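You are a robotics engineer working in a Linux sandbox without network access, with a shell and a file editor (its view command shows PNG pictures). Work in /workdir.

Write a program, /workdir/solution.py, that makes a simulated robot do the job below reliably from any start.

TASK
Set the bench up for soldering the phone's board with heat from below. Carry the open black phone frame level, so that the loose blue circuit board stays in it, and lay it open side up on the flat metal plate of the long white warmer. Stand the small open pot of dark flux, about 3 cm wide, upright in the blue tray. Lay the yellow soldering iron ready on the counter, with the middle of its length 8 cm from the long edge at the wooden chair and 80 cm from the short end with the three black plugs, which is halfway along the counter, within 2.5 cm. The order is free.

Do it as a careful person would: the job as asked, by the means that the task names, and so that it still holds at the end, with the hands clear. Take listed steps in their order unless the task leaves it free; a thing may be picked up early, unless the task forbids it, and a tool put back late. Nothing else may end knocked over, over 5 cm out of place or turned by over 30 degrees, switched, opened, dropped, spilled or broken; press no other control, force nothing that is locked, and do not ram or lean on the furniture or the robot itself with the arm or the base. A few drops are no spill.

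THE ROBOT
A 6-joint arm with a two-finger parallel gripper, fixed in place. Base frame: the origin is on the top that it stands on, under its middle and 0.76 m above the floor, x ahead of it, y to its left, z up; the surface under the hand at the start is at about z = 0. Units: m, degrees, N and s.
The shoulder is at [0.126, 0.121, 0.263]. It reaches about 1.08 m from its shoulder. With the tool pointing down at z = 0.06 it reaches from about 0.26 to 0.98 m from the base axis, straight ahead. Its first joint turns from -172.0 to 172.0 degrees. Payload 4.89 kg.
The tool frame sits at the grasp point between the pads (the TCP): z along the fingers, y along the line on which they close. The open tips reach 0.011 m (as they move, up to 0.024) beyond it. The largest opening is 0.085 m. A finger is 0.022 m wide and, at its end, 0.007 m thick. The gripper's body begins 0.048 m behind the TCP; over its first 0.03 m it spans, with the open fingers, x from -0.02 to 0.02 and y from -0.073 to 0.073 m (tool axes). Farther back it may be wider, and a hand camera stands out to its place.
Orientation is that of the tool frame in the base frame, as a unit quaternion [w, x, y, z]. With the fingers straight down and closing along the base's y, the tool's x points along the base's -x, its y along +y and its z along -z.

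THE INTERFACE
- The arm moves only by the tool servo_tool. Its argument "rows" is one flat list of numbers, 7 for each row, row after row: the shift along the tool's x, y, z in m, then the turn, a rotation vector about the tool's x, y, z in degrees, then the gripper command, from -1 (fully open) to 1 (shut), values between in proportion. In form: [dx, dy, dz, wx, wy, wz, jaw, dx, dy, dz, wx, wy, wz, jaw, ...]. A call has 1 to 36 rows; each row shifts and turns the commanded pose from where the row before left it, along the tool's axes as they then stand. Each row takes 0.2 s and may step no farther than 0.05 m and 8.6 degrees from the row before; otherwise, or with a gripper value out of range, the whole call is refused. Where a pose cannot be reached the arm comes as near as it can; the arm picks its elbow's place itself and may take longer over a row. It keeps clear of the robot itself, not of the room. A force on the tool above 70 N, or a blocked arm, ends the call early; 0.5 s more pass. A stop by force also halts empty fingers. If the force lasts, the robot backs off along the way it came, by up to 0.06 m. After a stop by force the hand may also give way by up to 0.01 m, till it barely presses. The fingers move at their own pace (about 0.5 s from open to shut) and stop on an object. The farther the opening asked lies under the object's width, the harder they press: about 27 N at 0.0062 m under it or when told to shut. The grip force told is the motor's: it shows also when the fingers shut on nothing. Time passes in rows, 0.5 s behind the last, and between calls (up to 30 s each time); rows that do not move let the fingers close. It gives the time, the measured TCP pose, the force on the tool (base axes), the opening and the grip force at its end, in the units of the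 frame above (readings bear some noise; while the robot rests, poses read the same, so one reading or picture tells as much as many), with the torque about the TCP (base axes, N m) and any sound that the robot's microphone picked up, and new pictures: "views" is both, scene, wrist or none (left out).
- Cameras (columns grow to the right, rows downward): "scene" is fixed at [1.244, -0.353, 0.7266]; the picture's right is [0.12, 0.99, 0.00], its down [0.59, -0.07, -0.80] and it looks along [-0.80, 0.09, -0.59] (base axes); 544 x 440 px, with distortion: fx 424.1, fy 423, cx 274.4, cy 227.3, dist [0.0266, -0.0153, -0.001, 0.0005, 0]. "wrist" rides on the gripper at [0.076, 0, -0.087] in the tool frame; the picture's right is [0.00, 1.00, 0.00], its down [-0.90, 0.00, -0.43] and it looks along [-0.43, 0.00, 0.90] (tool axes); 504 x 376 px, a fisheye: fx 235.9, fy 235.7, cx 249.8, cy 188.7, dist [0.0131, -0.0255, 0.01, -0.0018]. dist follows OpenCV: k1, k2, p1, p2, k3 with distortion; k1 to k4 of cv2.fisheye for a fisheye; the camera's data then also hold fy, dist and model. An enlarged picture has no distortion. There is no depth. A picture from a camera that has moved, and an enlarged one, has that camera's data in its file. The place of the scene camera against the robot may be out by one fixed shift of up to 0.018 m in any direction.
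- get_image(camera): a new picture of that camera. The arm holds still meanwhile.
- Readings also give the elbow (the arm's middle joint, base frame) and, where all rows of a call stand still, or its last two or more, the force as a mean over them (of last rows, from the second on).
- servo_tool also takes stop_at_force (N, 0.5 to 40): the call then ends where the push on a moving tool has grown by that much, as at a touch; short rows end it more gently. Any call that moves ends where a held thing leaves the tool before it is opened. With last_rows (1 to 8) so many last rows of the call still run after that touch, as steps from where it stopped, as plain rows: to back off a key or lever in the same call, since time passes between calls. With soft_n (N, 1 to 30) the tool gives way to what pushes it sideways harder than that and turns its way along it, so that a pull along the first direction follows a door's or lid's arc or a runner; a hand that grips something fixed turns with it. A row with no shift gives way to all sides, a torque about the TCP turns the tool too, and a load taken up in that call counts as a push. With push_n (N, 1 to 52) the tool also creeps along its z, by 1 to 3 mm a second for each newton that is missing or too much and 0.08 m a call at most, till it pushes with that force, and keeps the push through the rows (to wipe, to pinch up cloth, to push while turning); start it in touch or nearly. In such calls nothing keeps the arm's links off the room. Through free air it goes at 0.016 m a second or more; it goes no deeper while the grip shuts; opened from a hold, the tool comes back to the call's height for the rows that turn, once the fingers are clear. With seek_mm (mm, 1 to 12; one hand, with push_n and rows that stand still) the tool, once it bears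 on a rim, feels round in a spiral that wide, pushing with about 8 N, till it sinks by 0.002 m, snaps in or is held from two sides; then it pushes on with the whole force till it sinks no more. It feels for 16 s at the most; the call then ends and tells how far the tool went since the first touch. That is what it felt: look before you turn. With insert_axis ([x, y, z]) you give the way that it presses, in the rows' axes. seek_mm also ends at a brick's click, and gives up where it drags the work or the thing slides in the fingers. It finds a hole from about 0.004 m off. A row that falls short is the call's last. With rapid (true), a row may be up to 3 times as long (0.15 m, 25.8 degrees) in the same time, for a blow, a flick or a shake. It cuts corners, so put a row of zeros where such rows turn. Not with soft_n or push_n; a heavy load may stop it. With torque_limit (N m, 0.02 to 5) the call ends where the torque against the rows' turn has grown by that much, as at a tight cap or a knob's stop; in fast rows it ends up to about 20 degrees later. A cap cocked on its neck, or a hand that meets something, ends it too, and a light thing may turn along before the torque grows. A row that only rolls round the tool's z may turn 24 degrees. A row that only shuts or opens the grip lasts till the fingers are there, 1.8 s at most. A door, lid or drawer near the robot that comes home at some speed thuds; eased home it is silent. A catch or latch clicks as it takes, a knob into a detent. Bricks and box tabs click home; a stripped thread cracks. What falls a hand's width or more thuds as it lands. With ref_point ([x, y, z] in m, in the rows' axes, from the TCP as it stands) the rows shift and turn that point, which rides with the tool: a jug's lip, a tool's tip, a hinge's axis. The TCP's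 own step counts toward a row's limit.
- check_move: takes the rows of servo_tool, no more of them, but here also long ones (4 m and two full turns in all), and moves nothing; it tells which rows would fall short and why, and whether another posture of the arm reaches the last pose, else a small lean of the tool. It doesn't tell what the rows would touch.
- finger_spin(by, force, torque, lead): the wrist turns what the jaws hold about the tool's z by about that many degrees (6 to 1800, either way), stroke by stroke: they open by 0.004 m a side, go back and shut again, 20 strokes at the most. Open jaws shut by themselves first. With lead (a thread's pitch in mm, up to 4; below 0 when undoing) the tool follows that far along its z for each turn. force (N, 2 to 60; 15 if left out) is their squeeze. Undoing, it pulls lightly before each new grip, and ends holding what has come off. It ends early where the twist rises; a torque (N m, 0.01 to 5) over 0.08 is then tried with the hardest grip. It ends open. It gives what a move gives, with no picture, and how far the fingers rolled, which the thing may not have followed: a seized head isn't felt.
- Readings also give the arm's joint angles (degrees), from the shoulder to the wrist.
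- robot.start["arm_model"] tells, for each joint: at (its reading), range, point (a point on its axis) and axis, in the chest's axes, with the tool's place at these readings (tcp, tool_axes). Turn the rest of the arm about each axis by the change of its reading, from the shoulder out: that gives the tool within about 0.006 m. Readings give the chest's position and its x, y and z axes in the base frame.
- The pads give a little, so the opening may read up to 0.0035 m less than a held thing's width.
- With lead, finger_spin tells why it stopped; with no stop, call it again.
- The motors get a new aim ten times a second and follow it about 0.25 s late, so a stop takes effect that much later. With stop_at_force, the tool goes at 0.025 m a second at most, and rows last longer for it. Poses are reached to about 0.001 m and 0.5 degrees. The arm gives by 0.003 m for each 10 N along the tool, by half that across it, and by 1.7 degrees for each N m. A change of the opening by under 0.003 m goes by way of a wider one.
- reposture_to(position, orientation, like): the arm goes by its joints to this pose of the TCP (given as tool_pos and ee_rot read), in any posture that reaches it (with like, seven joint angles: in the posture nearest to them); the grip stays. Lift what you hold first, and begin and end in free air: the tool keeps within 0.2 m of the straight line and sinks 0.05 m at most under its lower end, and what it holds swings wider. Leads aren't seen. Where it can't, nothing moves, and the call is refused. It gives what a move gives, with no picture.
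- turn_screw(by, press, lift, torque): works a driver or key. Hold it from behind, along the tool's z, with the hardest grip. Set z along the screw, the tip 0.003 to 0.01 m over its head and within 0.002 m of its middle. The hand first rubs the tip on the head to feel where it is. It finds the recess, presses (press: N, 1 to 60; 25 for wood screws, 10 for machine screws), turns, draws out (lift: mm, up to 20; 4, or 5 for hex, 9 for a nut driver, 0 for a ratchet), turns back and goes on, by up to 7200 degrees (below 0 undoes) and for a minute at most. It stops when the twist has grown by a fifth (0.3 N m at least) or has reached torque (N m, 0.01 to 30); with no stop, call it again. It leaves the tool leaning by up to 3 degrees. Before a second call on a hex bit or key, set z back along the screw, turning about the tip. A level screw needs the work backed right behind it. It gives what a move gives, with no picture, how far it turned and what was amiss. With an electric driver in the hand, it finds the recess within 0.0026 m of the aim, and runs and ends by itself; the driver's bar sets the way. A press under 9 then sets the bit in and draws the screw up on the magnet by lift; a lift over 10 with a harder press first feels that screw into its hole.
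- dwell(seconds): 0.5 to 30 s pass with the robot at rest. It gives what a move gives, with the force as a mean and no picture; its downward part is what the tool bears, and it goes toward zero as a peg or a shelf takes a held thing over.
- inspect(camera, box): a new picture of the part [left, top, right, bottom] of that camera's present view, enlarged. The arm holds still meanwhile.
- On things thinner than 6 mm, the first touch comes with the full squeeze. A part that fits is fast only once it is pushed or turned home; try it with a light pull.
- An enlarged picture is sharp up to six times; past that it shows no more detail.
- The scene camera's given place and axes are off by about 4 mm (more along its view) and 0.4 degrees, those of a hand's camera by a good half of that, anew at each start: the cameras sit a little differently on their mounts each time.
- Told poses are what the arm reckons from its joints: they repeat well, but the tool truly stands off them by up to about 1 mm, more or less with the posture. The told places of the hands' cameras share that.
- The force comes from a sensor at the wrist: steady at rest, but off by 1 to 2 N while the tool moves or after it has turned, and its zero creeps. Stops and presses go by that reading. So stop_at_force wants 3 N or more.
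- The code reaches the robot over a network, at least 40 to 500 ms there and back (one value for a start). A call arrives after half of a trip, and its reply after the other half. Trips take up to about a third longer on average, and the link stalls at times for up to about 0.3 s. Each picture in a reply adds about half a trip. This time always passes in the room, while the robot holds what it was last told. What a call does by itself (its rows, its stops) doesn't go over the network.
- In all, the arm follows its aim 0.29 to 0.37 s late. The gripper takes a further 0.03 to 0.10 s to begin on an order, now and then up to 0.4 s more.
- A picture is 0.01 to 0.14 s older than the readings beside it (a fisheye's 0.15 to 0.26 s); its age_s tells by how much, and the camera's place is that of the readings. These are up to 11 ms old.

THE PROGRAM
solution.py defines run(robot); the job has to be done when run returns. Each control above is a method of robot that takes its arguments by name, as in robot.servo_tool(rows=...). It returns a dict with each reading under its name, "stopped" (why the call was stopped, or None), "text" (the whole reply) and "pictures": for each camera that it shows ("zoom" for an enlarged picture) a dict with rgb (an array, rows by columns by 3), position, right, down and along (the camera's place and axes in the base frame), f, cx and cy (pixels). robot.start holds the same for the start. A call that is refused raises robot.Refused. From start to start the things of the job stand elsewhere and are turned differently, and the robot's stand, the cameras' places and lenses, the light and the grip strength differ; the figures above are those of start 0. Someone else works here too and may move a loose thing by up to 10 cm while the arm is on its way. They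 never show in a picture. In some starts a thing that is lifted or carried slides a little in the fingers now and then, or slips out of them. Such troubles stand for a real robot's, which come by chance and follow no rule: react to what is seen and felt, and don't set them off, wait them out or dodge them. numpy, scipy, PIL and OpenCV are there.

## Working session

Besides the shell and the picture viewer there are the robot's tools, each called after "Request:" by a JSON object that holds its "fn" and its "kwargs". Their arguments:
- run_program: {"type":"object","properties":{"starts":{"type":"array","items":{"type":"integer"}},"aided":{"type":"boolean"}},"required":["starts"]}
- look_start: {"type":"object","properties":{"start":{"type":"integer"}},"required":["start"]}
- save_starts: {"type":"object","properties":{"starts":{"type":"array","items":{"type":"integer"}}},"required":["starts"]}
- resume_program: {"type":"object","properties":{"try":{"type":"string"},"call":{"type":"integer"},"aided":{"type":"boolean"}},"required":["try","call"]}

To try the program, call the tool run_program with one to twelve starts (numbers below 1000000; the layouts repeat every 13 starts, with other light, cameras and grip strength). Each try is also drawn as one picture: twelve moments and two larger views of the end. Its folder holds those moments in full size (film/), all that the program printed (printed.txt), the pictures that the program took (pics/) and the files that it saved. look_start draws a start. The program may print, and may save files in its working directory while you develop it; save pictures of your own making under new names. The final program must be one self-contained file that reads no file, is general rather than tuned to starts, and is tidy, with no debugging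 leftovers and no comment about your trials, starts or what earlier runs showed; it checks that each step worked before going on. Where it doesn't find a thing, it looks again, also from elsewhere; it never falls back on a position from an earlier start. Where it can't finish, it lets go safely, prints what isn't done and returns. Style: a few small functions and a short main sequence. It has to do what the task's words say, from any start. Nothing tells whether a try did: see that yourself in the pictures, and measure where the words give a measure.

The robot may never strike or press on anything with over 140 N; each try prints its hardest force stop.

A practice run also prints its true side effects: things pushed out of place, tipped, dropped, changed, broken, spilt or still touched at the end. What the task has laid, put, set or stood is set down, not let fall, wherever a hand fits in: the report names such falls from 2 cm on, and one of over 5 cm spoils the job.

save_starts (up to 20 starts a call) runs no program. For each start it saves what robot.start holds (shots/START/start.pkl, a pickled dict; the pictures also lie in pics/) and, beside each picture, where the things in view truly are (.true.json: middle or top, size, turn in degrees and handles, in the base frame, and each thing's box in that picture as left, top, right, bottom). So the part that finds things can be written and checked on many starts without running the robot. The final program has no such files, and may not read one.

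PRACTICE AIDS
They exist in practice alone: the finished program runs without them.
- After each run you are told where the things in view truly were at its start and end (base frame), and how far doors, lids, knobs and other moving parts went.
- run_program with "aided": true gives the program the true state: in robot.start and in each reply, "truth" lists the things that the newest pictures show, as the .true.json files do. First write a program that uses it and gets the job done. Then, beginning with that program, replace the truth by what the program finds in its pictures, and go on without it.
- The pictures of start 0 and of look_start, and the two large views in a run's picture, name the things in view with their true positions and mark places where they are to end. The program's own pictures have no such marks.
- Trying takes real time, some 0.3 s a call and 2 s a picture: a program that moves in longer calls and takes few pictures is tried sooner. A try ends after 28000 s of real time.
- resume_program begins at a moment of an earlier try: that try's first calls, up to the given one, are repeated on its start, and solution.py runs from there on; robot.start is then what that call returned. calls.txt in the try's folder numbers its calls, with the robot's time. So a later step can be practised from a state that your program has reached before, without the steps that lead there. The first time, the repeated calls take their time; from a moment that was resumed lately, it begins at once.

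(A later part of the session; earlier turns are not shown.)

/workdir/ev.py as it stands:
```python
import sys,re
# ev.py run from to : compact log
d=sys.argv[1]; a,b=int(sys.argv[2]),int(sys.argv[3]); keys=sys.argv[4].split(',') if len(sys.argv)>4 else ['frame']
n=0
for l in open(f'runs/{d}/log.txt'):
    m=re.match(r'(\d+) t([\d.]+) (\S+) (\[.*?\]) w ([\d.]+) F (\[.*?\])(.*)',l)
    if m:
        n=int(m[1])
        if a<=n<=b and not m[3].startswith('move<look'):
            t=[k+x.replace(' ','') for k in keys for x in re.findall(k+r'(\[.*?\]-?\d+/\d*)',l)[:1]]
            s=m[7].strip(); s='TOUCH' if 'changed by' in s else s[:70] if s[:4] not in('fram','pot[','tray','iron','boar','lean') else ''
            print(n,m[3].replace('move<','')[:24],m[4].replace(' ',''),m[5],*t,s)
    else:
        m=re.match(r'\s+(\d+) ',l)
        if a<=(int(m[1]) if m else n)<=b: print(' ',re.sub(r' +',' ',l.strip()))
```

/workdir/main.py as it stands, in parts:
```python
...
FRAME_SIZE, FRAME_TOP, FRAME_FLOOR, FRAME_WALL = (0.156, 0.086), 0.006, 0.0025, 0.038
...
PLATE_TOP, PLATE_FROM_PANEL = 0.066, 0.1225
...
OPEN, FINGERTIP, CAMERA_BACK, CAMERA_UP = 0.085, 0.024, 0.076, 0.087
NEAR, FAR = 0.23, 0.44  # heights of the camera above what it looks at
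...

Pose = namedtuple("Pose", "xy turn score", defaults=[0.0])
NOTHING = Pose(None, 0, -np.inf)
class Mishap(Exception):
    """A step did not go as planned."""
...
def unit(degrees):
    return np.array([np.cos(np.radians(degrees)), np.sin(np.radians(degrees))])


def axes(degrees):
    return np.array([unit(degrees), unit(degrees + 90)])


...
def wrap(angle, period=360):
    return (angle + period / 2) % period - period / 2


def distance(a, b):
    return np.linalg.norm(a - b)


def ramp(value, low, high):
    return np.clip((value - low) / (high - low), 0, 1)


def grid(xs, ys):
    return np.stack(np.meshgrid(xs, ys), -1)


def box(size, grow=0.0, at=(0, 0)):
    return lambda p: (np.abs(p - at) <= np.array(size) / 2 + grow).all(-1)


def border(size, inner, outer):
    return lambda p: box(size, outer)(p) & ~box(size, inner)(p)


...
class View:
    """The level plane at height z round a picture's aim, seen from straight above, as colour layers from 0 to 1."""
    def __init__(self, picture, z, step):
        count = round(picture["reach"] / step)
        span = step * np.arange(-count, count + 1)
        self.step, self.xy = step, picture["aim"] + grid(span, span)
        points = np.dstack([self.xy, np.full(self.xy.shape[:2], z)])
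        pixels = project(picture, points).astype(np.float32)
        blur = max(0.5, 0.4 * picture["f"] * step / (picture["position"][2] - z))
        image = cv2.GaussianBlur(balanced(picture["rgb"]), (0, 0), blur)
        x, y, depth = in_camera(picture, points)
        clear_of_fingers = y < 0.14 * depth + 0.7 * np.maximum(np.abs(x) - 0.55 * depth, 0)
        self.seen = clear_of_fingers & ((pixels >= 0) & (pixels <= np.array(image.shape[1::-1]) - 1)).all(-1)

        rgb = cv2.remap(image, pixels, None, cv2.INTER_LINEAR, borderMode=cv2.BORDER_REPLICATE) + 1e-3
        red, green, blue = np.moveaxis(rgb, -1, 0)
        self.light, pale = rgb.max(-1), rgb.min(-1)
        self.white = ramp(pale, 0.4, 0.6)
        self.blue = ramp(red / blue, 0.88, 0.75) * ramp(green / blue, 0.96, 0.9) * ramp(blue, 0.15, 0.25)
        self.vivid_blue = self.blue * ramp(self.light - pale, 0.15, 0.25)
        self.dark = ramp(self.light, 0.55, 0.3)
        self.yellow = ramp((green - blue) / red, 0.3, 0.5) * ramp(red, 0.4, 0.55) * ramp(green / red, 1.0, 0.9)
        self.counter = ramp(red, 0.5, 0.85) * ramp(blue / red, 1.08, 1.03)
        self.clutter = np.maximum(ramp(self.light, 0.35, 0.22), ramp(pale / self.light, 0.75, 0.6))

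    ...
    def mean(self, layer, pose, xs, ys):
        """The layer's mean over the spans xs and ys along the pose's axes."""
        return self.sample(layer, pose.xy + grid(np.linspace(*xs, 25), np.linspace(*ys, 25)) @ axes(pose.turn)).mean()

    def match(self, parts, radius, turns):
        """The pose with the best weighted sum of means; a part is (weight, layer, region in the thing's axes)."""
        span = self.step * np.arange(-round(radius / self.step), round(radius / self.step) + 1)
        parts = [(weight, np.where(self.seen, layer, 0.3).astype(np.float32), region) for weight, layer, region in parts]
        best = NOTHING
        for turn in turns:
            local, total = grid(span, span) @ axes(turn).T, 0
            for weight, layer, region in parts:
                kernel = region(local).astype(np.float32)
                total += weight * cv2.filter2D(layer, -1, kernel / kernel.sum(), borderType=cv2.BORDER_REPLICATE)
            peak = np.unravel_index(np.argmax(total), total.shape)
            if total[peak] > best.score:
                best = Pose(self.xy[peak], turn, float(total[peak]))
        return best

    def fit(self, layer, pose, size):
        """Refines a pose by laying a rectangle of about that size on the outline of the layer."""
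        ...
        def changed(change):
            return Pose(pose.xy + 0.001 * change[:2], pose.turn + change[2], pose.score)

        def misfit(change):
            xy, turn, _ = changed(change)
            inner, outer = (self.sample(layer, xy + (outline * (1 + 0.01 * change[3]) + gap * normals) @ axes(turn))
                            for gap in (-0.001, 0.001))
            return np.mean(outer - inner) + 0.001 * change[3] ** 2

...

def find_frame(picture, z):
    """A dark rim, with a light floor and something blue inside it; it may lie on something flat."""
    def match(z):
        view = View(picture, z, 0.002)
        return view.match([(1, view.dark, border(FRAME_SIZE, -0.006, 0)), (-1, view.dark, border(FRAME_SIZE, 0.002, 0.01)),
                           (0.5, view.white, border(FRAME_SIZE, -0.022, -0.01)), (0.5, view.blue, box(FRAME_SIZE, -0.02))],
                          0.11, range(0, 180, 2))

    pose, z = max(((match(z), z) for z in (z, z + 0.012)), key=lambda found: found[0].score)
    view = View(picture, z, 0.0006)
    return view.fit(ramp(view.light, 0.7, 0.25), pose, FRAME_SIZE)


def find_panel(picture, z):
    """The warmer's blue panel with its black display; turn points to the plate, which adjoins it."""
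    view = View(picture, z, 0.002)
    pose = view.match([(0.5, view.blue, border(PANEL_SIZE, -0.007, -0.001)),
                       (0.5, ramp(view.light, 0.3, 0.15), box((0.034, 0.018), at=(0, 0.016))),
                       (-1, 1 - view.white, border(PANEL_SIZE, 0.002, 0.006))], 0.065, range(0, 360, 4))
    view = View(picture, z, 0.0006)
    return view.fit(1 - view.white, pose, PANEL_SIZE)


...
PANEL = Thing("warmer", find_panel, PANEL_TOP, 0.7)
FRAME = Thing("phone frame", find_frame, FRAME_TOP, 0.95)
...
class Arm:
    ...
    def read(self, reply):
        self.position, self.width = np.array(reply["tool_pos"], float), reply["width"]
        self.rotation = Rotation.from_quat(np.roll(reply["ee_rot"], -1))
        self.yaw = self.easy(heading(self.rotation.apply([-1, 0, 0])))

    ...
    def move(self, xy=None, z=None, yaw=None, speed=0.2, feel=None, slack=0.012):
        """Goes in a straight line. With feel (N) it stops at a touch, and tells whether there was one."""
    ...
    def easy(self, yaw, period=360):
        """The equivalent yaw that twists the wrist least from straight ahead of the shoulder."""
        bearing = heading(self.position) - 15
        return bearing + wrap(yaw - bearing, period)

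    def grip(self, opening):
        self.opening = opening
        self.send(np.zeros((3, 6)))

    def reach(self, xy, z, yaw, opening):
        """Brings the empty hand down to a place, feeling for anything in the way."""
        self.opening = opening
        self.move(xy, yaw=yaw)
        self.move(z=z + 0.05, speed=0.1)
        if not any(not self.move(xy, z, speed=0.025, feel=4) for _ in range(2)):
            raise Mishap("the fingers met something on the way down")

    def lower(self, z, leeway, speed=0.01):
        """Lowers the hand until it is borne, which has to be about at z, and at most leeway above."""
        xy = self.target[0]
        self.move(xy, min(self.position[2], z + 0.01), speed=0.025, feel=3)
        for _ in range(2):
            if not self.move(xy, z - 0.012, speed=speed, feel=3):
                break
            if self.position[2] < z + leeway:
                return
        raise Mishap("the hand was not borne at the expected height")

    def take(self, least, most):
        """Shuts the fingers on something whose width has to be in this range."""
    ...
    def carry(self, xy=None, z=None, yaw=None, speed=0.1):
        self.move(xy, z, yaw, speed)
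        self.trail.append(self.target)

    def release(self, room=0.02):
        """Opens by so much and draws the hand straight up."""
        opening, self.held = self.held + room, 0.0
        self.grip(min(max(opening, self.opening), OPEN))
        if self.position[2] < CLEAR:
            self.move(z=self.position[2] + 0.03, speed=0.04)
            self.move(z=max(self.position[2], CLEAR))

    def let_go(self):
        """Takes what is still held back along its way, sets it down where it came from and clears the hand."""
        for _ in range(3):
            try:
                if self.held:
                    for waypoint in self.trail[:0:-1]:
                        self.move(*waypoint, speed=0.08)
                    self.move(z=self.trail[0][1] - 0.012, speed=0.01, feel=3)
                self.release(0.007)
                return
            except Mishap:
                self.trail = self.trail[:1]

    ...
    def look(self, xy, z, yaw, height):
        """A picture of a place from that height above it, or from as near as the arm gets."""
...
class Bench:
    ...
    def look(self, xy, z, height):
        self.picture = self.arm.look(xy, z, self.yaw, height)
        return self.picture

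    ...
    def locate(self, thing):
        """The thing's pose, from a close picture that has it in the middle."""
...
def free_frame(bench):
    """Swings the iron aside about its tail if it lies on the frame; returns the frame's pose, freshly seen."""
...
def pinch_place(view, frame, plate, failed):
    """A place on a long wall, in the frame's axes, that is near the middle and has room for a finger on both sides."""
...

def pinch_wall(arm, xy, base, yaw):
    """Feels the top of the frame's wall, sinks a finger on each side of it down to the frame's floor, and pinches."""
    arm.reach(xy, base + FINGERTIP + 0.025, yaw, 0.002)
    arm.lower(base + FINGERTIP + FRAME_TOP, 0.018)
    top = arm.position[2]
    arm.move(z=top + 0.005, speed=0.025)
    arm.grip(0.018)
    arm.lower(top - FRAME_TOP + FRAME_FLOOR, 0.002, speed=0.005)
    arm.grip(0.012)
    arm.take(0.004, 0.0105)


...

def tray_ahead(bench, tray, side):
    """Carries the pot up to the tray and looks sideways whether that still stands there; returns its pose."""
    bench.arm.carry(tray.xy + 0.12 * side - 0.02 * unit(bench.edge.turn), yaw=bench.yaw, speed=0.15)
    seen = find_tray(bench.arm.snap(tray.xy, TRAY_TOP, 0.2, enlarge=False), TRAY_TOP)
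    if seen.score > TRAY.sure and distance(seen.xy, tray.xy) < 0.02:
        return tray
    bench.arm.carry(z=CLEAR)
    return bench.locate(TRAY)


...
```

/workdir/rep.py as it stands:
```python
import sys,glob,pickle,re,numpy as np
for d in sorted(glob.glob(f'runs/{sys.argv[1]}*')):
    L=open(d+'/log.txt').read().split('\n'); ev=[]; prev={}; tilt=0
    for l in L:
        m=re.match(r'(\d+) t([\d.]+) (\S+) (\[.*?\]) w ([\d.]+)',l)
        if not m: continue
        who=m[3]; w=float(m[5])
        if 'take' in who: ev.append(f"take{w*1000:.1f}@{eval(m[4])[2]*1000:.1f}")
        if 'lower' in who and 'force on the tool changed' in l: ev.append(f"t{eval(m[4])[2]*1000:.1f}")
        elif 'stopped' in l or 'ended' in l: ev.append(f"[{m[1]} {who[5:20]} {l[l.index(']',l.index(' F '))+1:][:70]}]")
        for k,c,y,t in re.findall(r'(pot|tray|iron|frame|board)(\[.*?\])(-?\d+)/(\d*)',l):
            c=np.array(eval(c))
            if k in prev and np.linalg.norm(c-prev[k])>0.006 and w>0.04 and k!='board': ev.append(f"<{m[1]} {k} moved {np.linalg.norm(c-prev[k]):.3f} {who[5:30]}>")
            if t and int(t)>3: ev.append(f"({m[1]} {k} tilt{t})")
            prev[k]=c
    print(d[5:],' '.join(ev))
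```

```bash
cd /workdir; for s in 43 45 47; do echo == $s; python ev.py 026_start$s 72 700 frame | grep -E "pinch_wall|take|carry<frame|find_frame" | grep -E "TOUCH|take|find_frame.* 1\.[0-9]+$|lower<pinch.* 0.01[678]" | cut -c1-110 | awk '/find_frame/{f=$0;next} {if(f)print f; f=""; print}' | sed 's/lower<pinch_wall<frame_j/low/' | head -32; done
```

```text
== 43
  111 find_frame [ 0.5967 -0.116 ] 51.7251 1.1399
115 low [0.6418,-0.1209,0.041] 0.0013 frame[0.597,-0.114,0.032]54/27 TOUCH
116 low [0.642,-0.121,0.041] 0.0013 frame[0.597,-0.114,0.032]54/26 TOUCH
119 low [0.6413,-0.1213,0.0461] 0.0185 frame[0.589,-0.109,0.019]51/1 
120 low [0.642,-0.1216,0.0451] 0.0185 frame[0.589,-0.109,0.022]51/4 TOUCH
121 low [0.6424,-0.1217,0.0428] 0.0185 frame[0.592,-0.11,0.031]52/24 TOUCH
  136 find_frame [ 0.5895 -0.1106] 49.2018 1.3213
141 low [0.5602,-0.0871,0.0365] 0.0021 frame[0.589,-0.108,0.015]50/8 TOUCH
144 low [0.5601,-0.087,0.0415] 0.0179 frame[0.589,-0.108,0.015]50/8 
145 low [0.5599,-0.0867,0.0366] 0.0179 frame[0.589,-0.108,0.015]50/8 TOUCH
146 low [0.5601,-0.0869,0.0357] 0.0179 frame[0.589,-0.108,0.015]50/8 TOUCH
  161 find_frame [ 0.5903 -0.1112] 48.974 1.3067
166 low [0.6482,-0.1044,0.0397] 0.0021 frame[0.593,-0.108,0.028]50/22 TOUCH
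169 low [0.6488,-0.1044,0.0448] 0.0179 frame[0.59,-0.103,0.02]48/2 
170 low [0.6493,-0.1048,0.037] 0.0179 frame[0.592,-0.1,0.024]39/14 TOUCH
172 grip<take<pinch_wall<fra [0.6487,-0.105,0.0381] 0.0 frame[0.594,-0.104,0.02]33/10 
173 grip<take<pinch_wall<fra [0.6485,-0.105,0.0388] 0.012 frame[0.592,-0.102,0.021]33/11 
  188 find_frame [ 0.5955 -0.1074] 31.9738 1.2876
193 low [0.5581,-0.0859,0.0367] 0.0021 frame[0.594,-0.106,0.018]34/12 TOUCH
196 low [0.5587,-0.0858,0.0417] 0.0179 frame[0.594,-0.106,0.018]34/12 
197 low [0.5587,-0.0858,0.0362] 0.0179 frame[0.594,-0.106,0.018]34/12 TOUCH
198 low [0.5589,-0.0858,0.0362] 0.0179 frame[0.594,-0.106,0.018]34/12 TOUCH
469 grip<take<lay_iron<iron_ [0.3107,-0.3056,0.026] 0.0216 frame[0.594,-0.106,0.018]34/12 
484 grip<take<lay_iron<iron_ [0.3655,-0.3674,0.0263] 0.0216 frame[0.594,-0.106,0.018]34/12 
  506 find_frame [ 0.5967 -0.1063] 31.3334 1.2738
511 low [0.5514,-0.0897,0.0356] 0.0023 frame[0.593,-0.105,0.017]34/11 TOUCH
514 low [0.551,-0.0897,0.0403] 0.0177 frame[0.585,-0.102,0.016]35/10 
515 low [0.5511,-0.0898,0.037] 0.0177 frame[0.586,-0.104,0.016]41/11 TOUCH
516 low [0.5512,-0.0898,0.0371] 0.0177 frame[0.586,-0.104,0.016]41/11 TOUCH
  531 find_frame [ 0.5882 -0.1057] 39.1364 1.2534
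535 low [0.5784,-0.1625,0.0463] 0.0016 frame[0.586,-0.104,0.018]41/6 TOUCH
536 low [0.5786,-0.1627,0.046] 0.0016 frame[0.586,-0.104,0.018]41/3 TOUCH
== 45
  111 find_frame [ 0.7434 -0.0516] 46.1512 1.1544
115 low [0.771,-0.0777,0.0463] 0.0011 frame[0.743,-0.051,0.019]45/0 TOUCH
116 low [0.7714,-0.078,0.0461] 0.0011 frame[0.743,-0.051,0.019]45/0 TOUCH
119 low [0.7716,-0.0786,0.0511] 0.0181 frame[0.743,-0.051,0.019]45/0 
120 low [0.7718,-0.0788,0.0462] 0.0185 frame[0.743,-0.051,0.019]45/0 TOUCH
121 low [0.7718,-0.0787,0.046] 0.0181 frame[0.743,-0.051,0.019]46/0 TOUCH
  136 find_frame [ 0.7435 -0.0517] 46.3413 1.1534
140 low [0.7646,-0.085,0.0461] 0.0019 frame[0.742,-0.051,0.019]46/0 TOUCH
141 low [0.7645,-0.0851,0.0461] 0.0019 frame[0.742,-0.051,0.019]46/0 TOUCH
144 low [0.7642,-0.0854,0.0514] 0.0181 frame[0.742,-0.051,0.019]46/0 
145 low [0.7644,-0.0848,0.0462] 0.0181 frame[0.742,-0.051,0.019]46/0 TOUCH
146 low [0.7647,-0.0849,0.0461] 0.0181 frame[0.742,-0.051,0.019]46/0 TOUCH
  161 find_frame [ 0.7434 -0.0515] 46.3557 1.1431
165 low [0.7775,-0.0704,0.0463] 0.0007 frame[0.742,-0.051,0.019]46/1 TOUCH
166 low [0.7775,-0.0704,0.0462] 0.0007 frame[0.742,-0.051,0.019]45/1 TOUCH
169 low [0.7775,-0.0705,0.0512] 0.0181 frame[0.742,-0.051,0.019]45/0 
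170 low [0.7774,-0.0706,0.0451] 0.0181 frame[0.742,-0.051,0.019]46/0 TOUCH
171 low [0.7775,-0.0706,0.045] 0.0181 frame[0.742,-0.051,0.019]46/0 TOUCH
  186 find_frame [ 0.7435 -0.0518] 46.3244 1.1509
190 low [0.7574,-0.0922,0.0462] 0.0022 frame[0.743,-0.051,0.019]45/0 TOUCH
191 low [0.7575,-0.0923,0.046] 0.0022 frame[0.743,-0.051,0.019]45/0 TOUCH
194 low [0.7578,-0.0922,0.0514] 0.0185 frame[0.743,-0.051,0.019]45/0 
195 low [0.7577,-0.0924,0.0455] 0.0185 frame[0.743,-0.051,0.019]45/0 TOUCH
196 low [0.7577,-0.0925,0.0454] 0.0185 frame[0.743,-0.051,0.019]45/0 TOUCH
209 grip<take<pot_job [0.3417,-0.5564,0.0461] 0.0307 frame[0.743,-0.051,0.019]45/0 
231 grip<take<pot_job [0.5295,-0.3604,0.0467] 0.0303 frame[0.743,-0.051,0.019]45/0 
402 grip<take<lay_iron<iron_ [0.3839,-0.3057,0.0263] 0.0215 frame[0.744,-0.051,0.019]43/0 
414 grip<take<lay_iron<iron_ [0.38,-0.3084,0.0262] 0.0215 frame[0.744,-0.051,0.019]43/0 
  436 find_frame [ 0.7462 -0.0519] 44.1341 1.1525
440 low [0.7976,-0.0557,0.0425] 0.0015 frame[0.744,-0.05,0.019]43/11 TOUCH
441 low [0.7977,-0.0556,0.0425] 0.0015 frame[0.744,-0.05,0.019]43/11 TOUCH
444 low [0.7978,-0.0558,0.047] 0.0178 frame[0.744,-0.05,0.019]43/0 
== 47
  111 find_frame [ 0.5995 -0.194 ] 44.3149 1.1133
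116 low [0.6048,-0.1361,0.0328] 0.0015 frame[0.596,-0.195,0.021]44/24 TOUCH
119 low [0.6048,-0.1359,0.0368] 0.0175 frame[0.591,-0.191,0.018]34/16 
120 low [0.6048,-0.136,0.0362] 0.0175 frame[0.591,-0.191,0.018]34/17 TOUCH
121 low [0.605,-0.1361,0.035] 0.0175 frame[0.591,-0.19,0.02]34/22 TOUCH
  136 find_frame [ 0.5926 -0.1912] 32.2576 1.1534
140 low [0.6131,-0.2236,0.0447] 0.0015 frame[0.592,-0.192,0.017]34/7 TOUCH
141 low [0.6131,-0.2233,0.0447] 0.0015 frame[0.592,-0.192,0.017]34/7 TOUCH
144 low [0.6127,-0.2234,0.0497] 0.0182 frame[0.592,-0.192,0.017]34/7 
145 low [0.6127,-0.2233,0.0412] 0.0182 frame[0.592,-0.192,0.017]34/7 TOUCH
147 grip<take<pinch_wall<fra [0.6128,-0.2232,0.0421] 0.0125 frame[0.594,-0.194,0.017]33/7 
148 grip<take<pinch_wall<fra [0.6126,-0.2232,0.0412] 0.0129 frame[0.594,-0.194,0.017]33/7 
  163 find_frame [ 0.5968 -0.1921] 30.2718 1.1434
168 low [0.607,-0.1422,0.0324] 0.0015 frame[0.591,-0.189,0.024]32/30 TOUCH
171 low [0.6077,-0.1419,0.0374] 0.0175 frame[0.595,-0.194,0.018]32/15 
172 low [0.6071,-0.1418,0.0351] 0.0175 frame[0.593,-0.192,0.022]32/25 TOUCH
173 low [0.6073,-0.1418,0.0348] 0.0175 frame[0.593,-0.192,0.022]32/27 TOUCH
  188 find_frame [ 0.5974 -0.194 ] 30.7717 1.1232
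192 low [0.609,-0.2316,0.0439] 0.0027 frame[0.595,-0.195,0.017]33/7 TOUCH
193 low [0.6091,-0.2316,0.0439] 0.0027 frame[0.595,-0.195,0.017]33/7 TOUCH
196 low [0.6087,-0.2326,0.0489] 0.0179 frame[0.595,-0.195,0.017]33/7 
197 low [0.6094,-0.2322,0.0426] 0.0179 frame[0.595,-0.195,0.017]33/7 TOUCH
198 low [0.6094,-0.232,0.0421] 0.0179 frame[0.595,-0.196,0.017]33/7 TOUCH
200 grip<take<pinch_wall<fra [0.6092,-0.2327,0.0438] 0.0103 frame[0.597,-0.198,0.017]34/7 
214 grip<take<pot_job [0.2989,-0.648,0.0462] 0.0304 frame[0.596,-0.196,0.017]32/7 
236 grip<take<pot_job [0.3683,-0.5158,0.0456] 0.0304 frame[0.596,-0.196,0.017]32/7 
403 grip<take<lay_iron<iron_ [0.346,-0.3435,0.0257] 0.0217 frame[0.596,-0.196,0.017]32/7 
418 grip<take<lay_iron<iron_ [0.4051,-0.4259,0.0261] 0.0217 frame[0.596,-0.196,0.017]32/7 
  440 find_frame [ 0.5986 -0.1945] 29.22 1.1165
445 low [0.6131,-0.1423,0.0321] 0.0015 frame[0.594,-0.192,0.024]30/29 TOUCH
448 low [0.6132,-0.1418,0.0369] 0.0179 frame[0.596,-0.194,0.018]32/16 
449 low [0.6132,-0.1418,0.0349] 0.0175 frame[0.595,-0.192,0.021]31/25 TOUCH
```

```bash
cd /workdir && python - <<'E'
s=open('main.py').read()
def rep(a,b):
    global s
    assert s.count(a)==1,(s.count(a),a)
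    s=s.replace(a,b)
rep('Pose = namedtuple("Pose", "xy turn score", defaults=[0.0])','Pose = namedtuple("Pose", "xy turn score z", defaults=[0.0, 0.0])')
rep('self.step, self.xy = step, picture["aim"] + grid(span, span)','self.step, self.z, self.xy = step, z, picture["aim"] + grid(span, span)')
rep('best = Pose(self.xy[peak], turn, float(total[peak]))','best = Pose(self.xy[peak], turn, float(total[peak]), self.z)')
rep('return Pose(pose.xy + 0.001 * change[:2], pose.turn + change[2], pose.score)','return pose._replace(xy=pose.xy + 0.001 * change[:2], turn=pose.turn + change[2])')
rep('xy, turn, _ = changed(change)','xy, turn = changed(change)[:2]')
rep(s[s.index("def find_frame(picture, z):"):s.index("def find_panel(")],'''def find_frame(picture, z):
    """A dark rim, with a light floor and something blue inside it; it may lie higher, on something flat."""
    def match(view):
        return view.match([(1, view.dark, border(FRAME_SIZE, -0.006, 0)), (-1, view.dark, border(FRAME_SIZE, 0.002, 0.01)),
                           (0.5, view.white, border(FRAME_SIZE, -0.022, -0.01)), (0.5, view.blue, box(FRAME_SIZE, -0.02))],
                          0.11, range(0, 180, 2))

    pose = max((match(View(picture, z + rise, 0.002)) for rise in (0, 0.012)), key=lambda pose: pose.score)
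    view = View(picture, pose.z, 0.0006)
    return view.fit(ramp(view.light, 0.7, 0.25), pose, FRAME_SIZE)


''')
rep("if not self.move(xy, z - 0.012, speed=speed, feel=3):","if not self.move(xy, z - 0.015, speed=speed, feel=3):")
rep("self.move(z=self.trail[0][1] - 0.012, speed=0.01, feel=3)","self.move(z=self.trail[0][1] - 0.015, speed=0.01, feel=3)")
rep(s[s.index("def pinch_wall("):s.index("def tray_ahead(")],'''def pinch_wall(arm, xy, top, yaw):
    """Feels for the top of the frame's wall, sinks a finger on each side of it to the frame's floor, and pinches."""
    arm.reach(xy, top + FINGERTIP + 0.02, yaw, 0.002)
    arm.lower(top + FINGERTIP, 0.018)
    touch = arm.position[2]
    arm.move(z=touch + 0.005, speed=0.025)
    arm.grip(0.018)
    arm.lower(touch - FRAME_TOP + FRAME_FLOOR, 0.002, speed=0.005)
    arm.grip(0.012)
    arm.take(0.004, 0.0105)


def frame_job(bench):
    arm, panel = bench.arm, bench.locate(PANEL)
    plate = Pose(panel.xy + PLATE_FROM_PANEL * unit(panel.turn), panel.turn)
    frame = find_frame(bench.look(plate.xy, PLATE_TOP + FRAME_TOP, NEAR), PLATE_TOP + FRAME_TOP)
    if frame.score < FRAME.sure:
        frame = free_frame(bench)
    view = View(bench.picture, frame.z - FRAME_TOP + FRAME_FLOOR, 0.0006)
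    if view.mean(view.blue, frame, (-0.07, 0.07), (-0.035, 0.035)) < 0.1:
        raise Mishap("the board is not in the frame")
    twist = wrap(plate.turn - frame.turn, 180)
    if frame.z > PLATE_TOP and distance(frame.xy, plate.xy) < 0.008 and abs(twist) < 6:
        bench.last_seen[FRAME] = frame.xy
        return True

    pinch = pinch_place(view, frame, plate, bench.failed_pinches)
    start, end = frame.xy + pinch @ axes(frame.turn), plate.xy + pinch @ axes(frame.turn + twist)
    yaw = arm.easy(frame.turn + twist / 2, 180) - twist / 2
    bench.failed_pinches.append(pinch)
    pinch_wall(arm, start, frame.z, yaw)
    bench.failed_pinches.clear()

    # The frame stays low, over flat things, until it is near the warmer.
    low, high = max(arm.position[2] + 0.02, FINGERTIP + 0.033), PLATE_TOP + FINGERTIP + 0.025
    arm.carry(z=arm.position[2] + 0.008, speed=0.01)
    arm.carry(z=min(low, high), speed=0.04)
    if distance(start, end) > 0.35:
        arm.carry(end - 0.28 * unit(plate.turn) + 0.11 * unit(bench.yaw), yaw=yaw + twist)
    arm.carry(z=high, speed=0.06)
    arm.carry(end, yaw=yaw + twist)
    arm.lower(PLATE_TOP + FINGERTIP + FRAME_FLOOR, 0.006)
    arm.release(0.007)
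    return False


''')
open('main.py','w').write(s)
open('inj_move.py','w').write('''

# ---- fault injection: stale places ----
_locate = Bench.locate; _todo = None
def _stale(self, thing):
    global _todo, _rng
    pose = _locate(self, thing)
    if _todo is None:
        _rng = np.random.default_rng(int(np.asarray(self.picture['rgb'], np.int64).sum()))
        _todo = {('phone frame', 'free_frame'): 2, ('flux pot', 'pot_job'): 1, ('blue tray', 'pot_job'): 1, ('soldering iron', 'iron_job'): 1}
    key = (thing.name, traceback.extract_stack()[-2].name)
    if key in _todo:
        _todo[key] -= 1
        if _todo[key] == 0:
            shift = _rng.uniform(*STALE) * unit(_rng.uniform(0, 360)); print('STALE', key, np.round(shift, 3))
            self.picture = dict(self.picture, position=self.picture['position'] + np.append(shift, 0), aim=self.picture['aim'] + shift)
            return pose._replace(xy=pose.xy + shift)
    return pose
Bench.locate = _stale
''')
E
(cat main.py devwrap.py inj_move.py; echo "STALE = (0.008, 0.045)") > solution.py; python -c "import solution"
```

```text
(no output)
```

Request:
{"fn": "run_program", "kwargs": {"starts": [49,50,51,52,53], "aided": true}}

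```text
start 49: the program ran to its end; ended at 289 s after 191 calls; force stops 0; side effects: none; picture: runs/027_start49/film.png
truly, at the start (base frame, m): phone frame middle [0.368, -0.417, 0.003], turned 43.0 degrees; warming plate top [0.683, 0.134, 0.066], turned 45.0 degrees; small flux pot middle [0.273, -0.566, 0.024], turned 172.0 degrees; blue parts tray top [0.769, -0.018, 0.003], turned 24.0 degrees; yellow soldering iron middle [0.365, -0.295, 0.011], turned -104.0 degrees; repair counter top [0.304, -0.417, 0.0], turned 45.0 degrees; teal phone middle [0.593, -0.302, 0.004], turned 35.0 degrees; metal shield plate middle [0.512, -0.193, 0.005], turned 7.0 degrees; black back cover middle [0.493, -0.18, 0.003], turned 7.0 degrees; glass screen guard middle [0.497, -0.186, 0.001], turned -16.0 degrees; white wall charger middle [0.5, -0.109, 0.011], turned 30.0 degrees; blue circuit board middle [0.353, -0.423, 0.004], turned 41.0 degrees; tiny port board middle [0.313, -0.403, 0.001], turned 45.0 degrees; silver precision screwdriver middle [0.29, -0.234, 0.005], turned 63.0 degrees; striped tape roll middle [0.455, -0.062, 0.009], turned 45.0 degrees; steel pry rod middle [0.564, -0.062, 0.003], turned 27.0 degrees
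truly, at the end (base frame, m): phone frame middle [0.681, 0.136, 0.069], turned 45.0 degrees; warming plate top [0.683, 0.134, 0.066], turned 45.0 degrees; small flux pot middle [0.77, -0.018, 0.028], turned 171.0 degrees; blue parts tray top [0.769, -0.018, 0.003], turned 24.0 degrees; yellow soldering iron middle [0.414, -0.388, 0.011], turned -113.0 degrees; repair counter top [0.304, -0.417, 0.0], turned 45.0 degrees; tiny port board middle [0.313, -0.403, 0.001], turned 45.0 degrees; burnt flux crumb middle [0.311, -0.36, 0.001], turned 60.0 degrees; teal phone middle [0.593, -0.302, 0.004], turned 35.0 degrees; burnt brown sponge middle [0.24, -0.368, 0.01]; black speaker module middle [0.245, -0.412, 0.002], turned 58.0 degrees; brass wool middle [0.21, -0.339, 0.025], turned 47.0 degrees; green charging board middle [0.22, -0.414, 0.001], turned 77.0 degrees; metal shield plate middle [0.512, -0.193, 0.005], turned 7.0 degrees; silver precision screwdriver middle [0.29, -0.234, 0.005], turned 63.0 degrees; glass screen guard middle [0.497, -0.186, 0.001], turned -16.0 degrees
truly, parts that move: warmer key slides from 0 (shut) to 2 (open) mm: -0 at the start, -0 to -0 on the way, -0 at the end; phone side key slides from 0 (shut) to 1 (open) mm: -0 at the start, -0 to -0 on the way, -0 at the end; iron switch turns from -12 (shut) to 12 (open) degrees: -12 at the start, -12 to -12 on the way, -12 at the end; bath start key slides from 0 (shut) to 2 (open) mm: -0 at the start, -0 to -0 on the way, -0 at the end; bath lid turns from 0 (shut) to 100 (open) degrees: -0 at the start, -0 to -0 on the way, -0 at the end; top steel drawer slides from 0 (shut) to 465 (open) mm: 0 at the start, 0 to 0 on the way, 0 at the end
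STALE ('phone frame', 'free_frame') [0.007 0.026]
STALE ('blue tray', 'pot_job') [-0.009  0.   ]
STALE ('flux pot', 'pot_job') [0.016 0.011]
Trouble with the flux pot in the blue tray: the fingers met something on the way down.
STALE ('soldering iron', 'iron_job') [ 0.016 -0.017]
Trouble with the soldering iron at its mark: the fingers met something on the way down.
All done.

start 50: the program ran to its end; ended at 300 s after 204 calls; force stops 0; side effects: none; picture: runs/027_start50/film.png
truly, at the start (base frame, m): phone frame middle [0.368, -0.488, 0.003], turned 43.0 degrees; warming plate top [0.683, 0.063, 0.066], turned 45.0 degrees; small flux pot middle [0.309, -0.629, 0.024], turned 114.0 degrees; blue parts tray top [0.742, -0.13, 0.003], turned 20.0 degrees; yellow soldering iron middle [0.365, -0.366, 0.011], turned -104.0 degrees; repair counter top [0.304, -0.488, 0.0], turned 45.0 degrees; bath lid middle [0.488, 0.149, 0.103], turned to -0.0 degrees (shut 0.0, open 100.0); warmer key middle [0.612, -0.043, 0.056], slid to -0.0 (shut 0.0, open 0.002); bath start key middle [0.427, 0.058, 0.072], slid to -0.0 (shut 0.0, open 0.002); screen warmer middle [0.66, 0.04, 0.033], turned 45.0 degrees; ultrasonic bath middle [0.465, 0.132, 0.049], turned 45.0 degrees; battery charger cord middle [0.619, 0.157, 0.012]; battery charger plug middle [0.731, 0.271, 0.115], turned -45.0 degrees; white wipes box middle [0.516, -0.089, 0.009], turned 23.0 degrees; battery charger middle [0.439, -0.036, 0.012], turned 45.0 degrees; screen warmer plug middle [0.806, 0.197, 0.115], turned -45.0 degrees
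truly, at the end (base frame, m): phone frame middle [0.682, 0.064, 0.069], turned 46.0 degrees; warming plate top [0.683, 0.063, 0.066], turned 45.0 degrees; small flux pot middle [0.742, -0.129, 0.028], turned 114.0 degrees; blue parts tray top [0.742, -0.13, 0.003], turned 20.0 degrees; yellow soldering iron middle [0.415, -0.46, 0.011], turned -111.0 degrees; repair counter top [0.304, -0.488, 0.0], turned 45.0 degrees; tiny port board middle [0.313, -0.474, 0.001], turned 45.0 degrees; burnt flux crumb middle [0.311, -0.431, 0.001], turned 60.0 degrees; teal phone middle [0.593, -0.373, 0.004], turned 35.0 degrees; burnt brown sponge middle [0.24, -0.439, 0.01]; black speaker module middle [0.245, -0.483, 0.002], turned 58.0 degrees; brass wool middle [0.21, -0.41, 0.025], turned 47.0 degrees; green charging board middle [0.22, -0.484, 0.001], turned 77.0 degrees; metal shield plate middle [0.511, -0.264, 0.005], turned 7.0 degrees; silver precision screwdriver middle [0.29, -0.304, 0.005], turned 63.0 degrees; glass screen guard middle [0.497, -0.256, 0.001], turned -16.0 degrees
truly, parts that move: bath lid turns from 0 (shut) to 100 (open) degrees: -0 at the start, -0 to -0 on the way, -0 at the end; warmer key slides from 0 (shut) to 2 (open) mm: -0 at the start, -0 to -0 on the way, -0 at the end; bath start key slides from 0 (shut) to 2 (open) mm: -0 at the start, -0 to -0 on the way, -0 at the end; phone side key slides from 0 (shut) to 1 (open) mm: -0 at the start, -0 to -0 on the way, -0 at the end
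STALE ('phone frame', 'free_frame') [ 0.021 -0.011]
Trouble with the phone frame on the warmer's plate: the hand was not borne at the expected height.
STALE ('blue tray', 'pot_job') [0.041 0.016]
STALE ('flux pot', 'pot_job') [-0.041  0.009]
Trouble with the flux pot in the blue tray: the fingers did not get hold of it.
STALE ('soldering iron', 'iron_job') [-0.002 -0.017]
All done.

start 51: the program ran to its end; ended at 332 s after 206 calls; force stops 0; side effects: none; picture: runs/027_start51/film.png
truly, at the start (base frame, m): phone frame middle [0.368, -0.417, 0.003], turned 43.0 degrees; warming plate top [0.683, 0.134, 0.066], turned 45.0 degrees; small flux pot middle [0.203, -0.508, 0.024], turned -155.0 degrees; blue parts tray top [0.762, -0.046, 0.003], turned 147.0 degrees; yellow soldering iron middle [0.365, -0.295, 0.011], turned -104.0 degrees; repair counter top [0.304, -0.417, 0.0], turned 45.0 degrees; bath start key middle [0.427, 0.129, 0.072], slid to -0.0 (shut 0.0, open 0.002); striped tape roll middle [0.455, -0.062, 0.009], turned 45.0 degrees; battery charger middle [0.439, 0.035, 0.012], turned 45.0 degrees; warmer key middle [0.612, 0.027, 0.056], slid to -0.0 (shut 0.0, open 0.002); white wipes box middle [0.516, -0.018, 0.009], turned 23.0 degrees; white wall charger middle [0.5, -0.109, 0.011], turned 30.0 degrees; bath lid middle [0.488, 0.219, 0.103], turned to -0.0 degrees (shut 0.0, open 100.0); tweezer leg middle [0.329, -0.048, 0.004], turned to -0.0 degrees (shut 0.0, open 3.0); steel tweezers middle [0.329, -0.044, 0.004], turned 31.0 degrees; steel pry rod middle [0.564, -0.062, 0.003], turned 27.0 degrees
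truly, at the end (base frame, m): phone frame middle [0.682, 0.133, 0.069], turned 45.0 degrees; warming plate top [0.683, 0.134, 0.066], turned 45.0 degrees; small flux pot middle [0.765, -0.047, 0.028], turned 175.0 degrees; blue parts tray top [0.762, -0.046, 0.003], turned 147.0 degrees; yellow soldering iron middle [0.416, -0.391, 0.011], turned -113.0 degrees; repair counter top [0.304, -0.417, 0.0], turned 45.0 degrees; tiny port board middle [0.311, -0.4, 0.001], turned 43.0 degrees; burnt flux crumb middle [0.311, -0.36, 0.001], turned 60.0 degrees; teal phone middle [0.593, -0.302, 0.004], turned 35.0 degrees; burnt brown sponge middle [0.24, -0.368, 0.01]; black speaker module middle [0.245, -0.412, 0.002], turned 58.0 degrees; brass wool middle [0.21, -0.339, 0.025], turned 47.0 degrees; green charging board middle [0.22, -0.414, 0.001], turned 77.0 degrees; metal shield plate middle [0.512, -0.193, 0.005], turned 7.0 degrees; silver precision screwdriver middle [0.29, -0.234, 0.005], turned 63.0 degrees; glass screen guard middle [0.497, -0.186, 0.001], turned -16.0 degrees
truly, parts that move: bath start key slides from 0 (shut) to 2 (open) mm: -0 at the start, -0 to -0 on the way, -0 at the end; warmer key slides from 0 (shut) to 2 (open) mm: -0 at the start, -0 to -0 on the way, -0 at the end; bath lid turns from 0 (shut) to 100 (open) degrees: -0 at the start, -0 to -0 on the way, -0 at the end; tweezer leg turns from 0 (shut) to 3 (open) degrees: -0 at the start, -0 to -0 on the way, -0 at the end; phone side key slides from 0 (shut) to 1 (open) mm: -0 at the start, -0 to -0 on the way, -0 at the end; iron switch turns from -12 (shut) to 12 (open) degrees: -12 at the start, -12 to -12 on the way, -12 at the end; top steel drawer slides from 0 (shut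) to 465 (open) mm: 0 at the start, 0 to 0 on the way, 0 at the end
STALE ('phone frame', 'free_frame') [-0.011 -0.002]
Trouble with the phone frame on the warmer's plate: the fingers did not get hold of it.
STALE ('blue tray', 'pot_job') [-0.03  -0.005]
STALE ('flux pot', 'pot_job') [0.036 0.01 ]
Trouble with the flux pot in the blue tray: the fingers did not get hold of it.
STALE ('soldering iron', 'iron_job') [-0.004  0.024]
All done.

start 52: the program ran to its end; ended at 402 s after 204 calls; force stops 0; side effects: none; picture: runs/027_start52/film.png
truly, at the start (base frame, m): phone frame middle [0.368, -0.488, 0.003], turned 43.0 degrees; warming plate top [0.683, 0.064, 0.066], turned 45.0 degrees; small flux pot middle [0.192, -0.75, 0.024], turned -86.0 degrees; blue parts tray top [0.745, -0.135, 0.003], turned 145.0 degrees; yellow soldering iron middle [0.365, -0.366, 0.011], turned -104.0 degrees; repair counter top [0.304, -0.488, 0.0], turned 45.0 degrees; warmer key middle [0.612, -0.043, 0.056], slid to -0.0 (shut 0.0, open 0.002); white wipes box middle [0.516, -0.089, 0.009], turned 23.0 degrees; white wall charger middle [0.5, -0.179, 0.011], turned 30.0 degrees; striped tape roll middle [0.455, -0.132, 0.009], turned 45.0 degrees; steel pry rod middle [0.564, -0.132, 0.003], turned 27.0 degrees; bath start key middle [0.427, 0.058, 0.072], slid to -0.0 (shut 0.0, open 0.002); battery charger middle [0.439, -0.036, 0.012], turned 45.0 degrees; black back cover middle [0.493, -0.251, 0.003], turned 7.0 degrees; metal shield plate middle [0.512, -0.264, 0.005], turned 7.0 degrees; glass screen guard middle [0.497, -0.256, 0.001], turned -16.0 degrees
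truly, at the end (base frame, m): phone frame middle [0.682, 0.064, 0.069], turned 45.0 degrees; warming plate top [0.683, 0.064, 0.066], turned 45.0 degrees; small flux pot middle [0.744, -0.134, 0.028], turned -87.0 degrees; blue parts tray top [0.745, -0.135, 0.003], turned 145.0 degrees; yellow soldering iron middle [0.413, -0.46, 0.011], turned -112.0 degrees; repair counter top [0.304, -0.488, 0.0], turned 45.0 degrees; tiny port board middle [0.313, -0.474, 0.001], turned 45.0 degrees; burnt flux crumb middle [0.311, -0.431, 0.001], turned 60.0 degrees; teal phone middle [0.593, -0.373, 0.004], turned 35.0 degrees; black speaker module middle [0.245, -0.483, 0.002], turned 58.0 degrees; burnt brown sponge middle [0.237, -0.438, 0.01]; brass wool middle [0.207, -0.408, 0.025], turned 47.0 degrees; green charging board middle [0.22, -0.484, 0.001], turned 77.0 degrees; silver precision screwdriver middle [0.29, -0.304, 0.005], turned 63.0 degrees; metal shield plate middle [0.512, -0.264, 0.005], turned 7.0 degrees; glass screen guard middle [0.497, -0.256, 0.001], turned -16.0 degrees
truly, parts that move: warmer key slides from 0 (shut) to 2 (open) mm: -0 at the start, -0 to -0 on the way, -0 at the end; bath start key slides from 0 (shut) to 2 (open) mm: -0 at the start, -0 to -0 on the way, -0 at the end; bath lid turns from 0 (shut) to 100 (open) degrees: -0 at the start, -0 to -0 on the way, -0 at the end; phone side key slides from 0 (shut) to 1 (open) mm: -0 at the start, -0 to -0 on the way, -0 at the end
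STALE ('phone frame', 'free_frame') [ 0.006 -0.037]
Trouble with the phone frame on the warmer's plate: the hand was not borne at the expected height.
STALE ('blue tray', 'pot_job') [ 0.033 -0.03 ]
STALE ('flux pot', 'pot_job') [0.016 0.007]
Trouble with the flux pot in the blue tray: the fingers met something on the way down.
STALE ('soldering iron', 'iron_job') [-0.022 -0.006]
All done.

start 53: the program ran to its end; ended at 347 s after 191 calls; force stops 0; side effects: none; picture: runs/027_start53/film.png
truly, at the start (base frame, m): phone frame middle [0.368, -0.488, 0.003], turned 43.0 degrees; warming plate top [0.683, 0.064, 0.066], turned 45.0 degrees; small flux pot middle [0.225, -0.584, 0.024], turned -52.0 degrees; blue parts tray top [0.703, -0.17, 0.003], turned -160.0 degrees; yellow soldering iron middle [0.365, -0.366, 0.011], turned -104.0 degrees; repair counter top [0.304, -0.488, 0.0], turned 45.0 degrees; metal shield plate middle [0.512, -0.264, 0.005], turned 7.0 degrees; black back cover middle [0.493, -0.251, 0.003], turned 7.0 degrees; glass screen guard middle [0.497, -0.256, 0.001], turned -16.0 degrees; white wall charger middle [0.5, -0.179, 0.011], turned 30.0 degrees; striped tape roll middle [0.455, -0.132, 0.009], turned 45.0 degrees; silver precision screwdriver middle [0.29, -0.304, 0.005], turned 63.0 degrees; teal phone middle [0.593, -0.373, 0.004], turned 35.0 degrees; steel pry rod middle [0.564, -0.132, 0.003], turned 27.0 degrees; white wipes box middle [0.516, -0.089, 0.009], turned 23.0 degrees; tweezer leg middle [0.329, -0.119, 0.004], turned to -0.0 degrees (shut 0.0, open 3.0)
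truly, at the end (base frame, m): phone frame middle [0.681, 0.064, 0.069], turned 45.0 degrees; small flux pot middle [0.702, -0.17, 0.028], turned -52.0 degrees; blue parts tray top [0.703, -0.17, 0.003], turned -160.0 degrees; yellow soldering iron middle [0.418, -0.46, 0.011], turned -110.0 degrees; repair counter top [0.304, -0.488, 0.0], turned 45.0 degrees; tiny port board middle [0.313, -0.474, 0.001], turned 45.0 degrees; burnt flux crumb middle [0.311, -0.431, 0.001], turned 60.0 degrees; teal phone middle [0.593, -0.373, 0.004], turned 35.0 degrees; burnt brown sponge middle [0.24, -0.439, 0.01]; black speaker module middle [0.245, -0.483, 0.002], turned 58.0 degrees; brass wool middle [0.21, -0.409, 0.025], turned 47.0 degrees; green charging board middle [0.22, -0.484, 0.001], turned 77.0 degrees; metal shield plate middle [0.512, -0.264, 0.005], turned 7.0 degrees; silver precision screwdriver middle [0.29, -0.304, 0.005], turned 63.0 degrees; glass screen guard middle [0.497, -0.256, 0.001], turned -16.0 degrees; black back cover middle [0.493, -0.251, 0.003], turned 7.0 degrees
truly, parts that move: tweezer leg turns from 0 (shut) to 3 (open) degrees: -0 at the start, -0 to -0 on the way, -0 at the end; bath lid turns from 0 (shut) to 100 (open) degrees: -0 at the start, -0 to -0 on the way, -0 at the end; warmer key slides from 0 (shut) to 2 (open) mm: -0 at the start, -0 to -0 on the way, -0 at the end; phone side key slides from 0 (shut) to 1 (open) mm: -0 at the start, -0 to -0 on the way, -0 at the end; bath start key slides from 0 (shut) to 2 (open) mm: -0 at the start, -0 to -0 on the way, -0 at the end
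STALE ('phone frame', 'free_frame') [0.002 0.02 ]
STALE ('blue tray', 'pot_job') [ 0.008 -0.016]
STALE ('flux pot', 'pot_job') [0.029 0.005]
Trouble with the flux pot in the blue tray: the fingers met something on the way down.
STALE ('soldering iron', 'iron_job') [ 0.032 -0.017]
Trouble with the soldering iron at its mark: the fingers met something on the way down.
All done.
```

```bash
cd /workdir; python rep.py 027 | sed -E 's/\([0-9]+ (board|frame|iron) tilt[45]\) ?//g' | cut -c1-500; python ev.py 027_start52 150 204 iron | cut -c1-120 | tail -32
```

```text
027_start49 take21.1@26.2 t26.4 take21.1@25.5 t29.9 t29.8 t26.5 take7.7@26.8 t92.8 [112 reach<pot_job  stopped in row 9: the force on the tool changed by as much as was ask] [113 reach<pot_job  stopped in row 2: the force on the tool changed by as much as was ask] take30.4@46.3 t50.3 [154 reach<lay_iron  stopped in row 8: the force on the tool changed by as much as was ask] [155 reach<lay_iron  stopped in row 2: the force on the tool changed by as much as was ask] take21.1@25.7 t24.2 
027_start50 take21.2@26.5 t26.4 t24.4 t28.4 t28.4 t30.2 t26.8 take8.0@27.1 t92.9 take0.0@45.8 take54.8@45.7 take30.4@45.4 t49.6 take21.6@25.8 t25.8 take21.6@26.0 t26.0
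027_start51 take21.3@25.5 t25.3 t30.5 t28.3 take0.0@30.1 take12.0@30.6 t30.4 t27.3 take8.0@27.6 t93.6 take0.0@45.8 take55.3@45.7 take30.5@46.4 t50.6 take16.0@25.6 t25.9 take21.3@25.5 t25.7
027_start52 take21.5@25.5 t25.5 t23.9 t25.4 t25.2 t30.0 t26.5 take8.2@26.8 t92.9 [117 reach<pot_job  stopped in row 9: the force on the tool changed by as much as was ask] [118 reach<pot_job  stopped in row 3: the force on the tool changed by as much as was ask] take30.4@46.6 t50.7 [159 reach<lay_iron  stopped in row 10: the force on the tool changed by as much as was as] take21.5@26.7 t26.9 take21.5@26.8 t26.7
027_start53 take21.5@25.9 t26.0 take21.5@25.8 t28.9 t29.3 t25.9 take8.0@26.3 t92.3 [112 reach<pot_job  stopped in row 8: the force on the tool changed by as much as was ask] [113 reach<pot_job  stopped in row 2: the force on the tool changed by as much as was ask] take30.5@45.5 t49.7 [154 reach<lay_iron  stopped in row 10: the force on the tool changed by as much as was as] [155 reach<lay_iron  stopped in row 2: the force on the tool changed by as much as was ask] take21.5@25.3 t25.3
157 reach<lay_iron<iron_job [0.3251,-0.3443,0.1543] 0.0452 iron[0.339,-0.356,0.011]-115/2 
158 reach<lay_iron<iron_job [0.3248,-0.345,0.0764] 0.0452 iron[0.339,-0.356,0.011]-115/2 
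159 reach<lay_iron [0.3253,-0.3459,0.0393] 0.0452 iron[0.334,-0.353,0.011]-116/2 TOUCH
160 reach<lay_iron [0.324,-0.3438,0.0264] 0.0452 iron[0.333,-0.352,0.011]-116/2 
161 grip<take<lay_iron<iron_ [0.3244,-0.3439,0.0267] 0.0215 iron[0.323,-0.348,0.011]-113/1 
162 carry<lay_iron<iron_job [0.3257,-0.3444,0.056] 0.0215 iron[0.324,-0.348,0.04]-113/1 
163 carry<lay_iron<iron_job [0.42,-0.4412,0.0561] 0.0215 iron[0.419,-0.445,0.04]-109/1 
164 lower<lay_iron<iron_job [0.4203,-0.4422,0.0363] 0.0215 iron[0.419,-0.446,0.021]-109/1 
165 lower<lay_iron<iron_job [0.4202,-0.4416,0.0269] 0.0215 iron[0.419,-0.446,0.011]-109/1 TOUCH
166 grip<release<lay_iron<ir [0.4202,-0.4416,0.0269] 0.0417 iron[0.419,-0.446,0.011]-109/2 
167 release<lay_iron<iron_jo [0.4202,-0.4417,0.0565] 0.0417 iron[0.419,-0.446,0.011]-109/2 
168 release<lay_iron<iron_jo [0.4202,-0.4416,0.1504] 0.0417 iron[0.419,-0.446,0.011]-109/2 
  171 find_iron [ 0.4192 -0.4458] -108.5781 0.8349 0.0
  174 find_iron [ 0.4192 -0.4466] -108.6585 0.8546 0.0
175 reach<lay_iron<iron_job [0.4255,-0.4273,0.1547] 0.0452 iron[0.419,-0.446,0.011]-109/2 
176 reach<lay_iron<iron_job [0.4257,-0.4276,0.076] 0.0452 iron[0.419,-0.446,0.011]-109/2 
177 reach<lay_iron [0.4251,-0.4281,0.0265] 0.0452 iron[0.419,-0.446,0.011]-109/2 
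178 grip<take<lay_iron<iron_ [0.425,-0.4281,0.0268] 0.0215 iron[0.419,-0.446,0.011]-109/1 
179 carry<lay_iron<iron_job [0.4258,-0.4271,0.0555] 0.0215 iron[0.42,-0.445,0.04]-109/1 
180 carry<lay_iron<iron_job [0.4201,-0.4418,0.056] 0.0215 iron[0.414,-0.46,0.04]-111/2 
181 lower<lay_iron<iron_job [0.42,-0.4422,0.036] 0.0215 iron[0.413,-0.46,0.02]-111/1 
182 lower<lay_iron<iron_job [0.4199,-0.442,0.0267] 0.0215 iron[0.413,-0.46,0.011]-111/2 TOUCH
183 grip<release<lay_iron<ir [0.4199,-0.4419,0.0267] 0.0413 iron[0.413,-0.46,0.011]-112/2 
184 release<lay_iron<iron_jo [0.4199,-0.4421,0.0568] 0.0413 iron[0.413,-0.46,0.011]-112/2 
185 release<lay_iron<iron_jo [0.42,-0.4424,0.1497] 0.0413 iron[0.413,-0.46,0.011]-112/2 
  188 find_iron [ 0.4133 -0.4608] -111.4052 0.847 0.0
  191 find_panel [ 0.5937 -0.0221] 44.9387 0.8897 0.055
  194 find_frame [0.6816 0.0647] 45.2527 1.077 0.072
  197 find_tray [ 0.7447 -0.1348] 144 0.9314 0.012
  200 find_pot [ 0.7447 -0.134 ] 0 0.9229 0.047
  203 find_iron [ 0.4132 -0.4609] -111.3711 0.8458 0.0
204 <module> [0.4446,-0.4912,0.3002] 0.085 iron[0.413,-0.46,0.011]-112/2 
```

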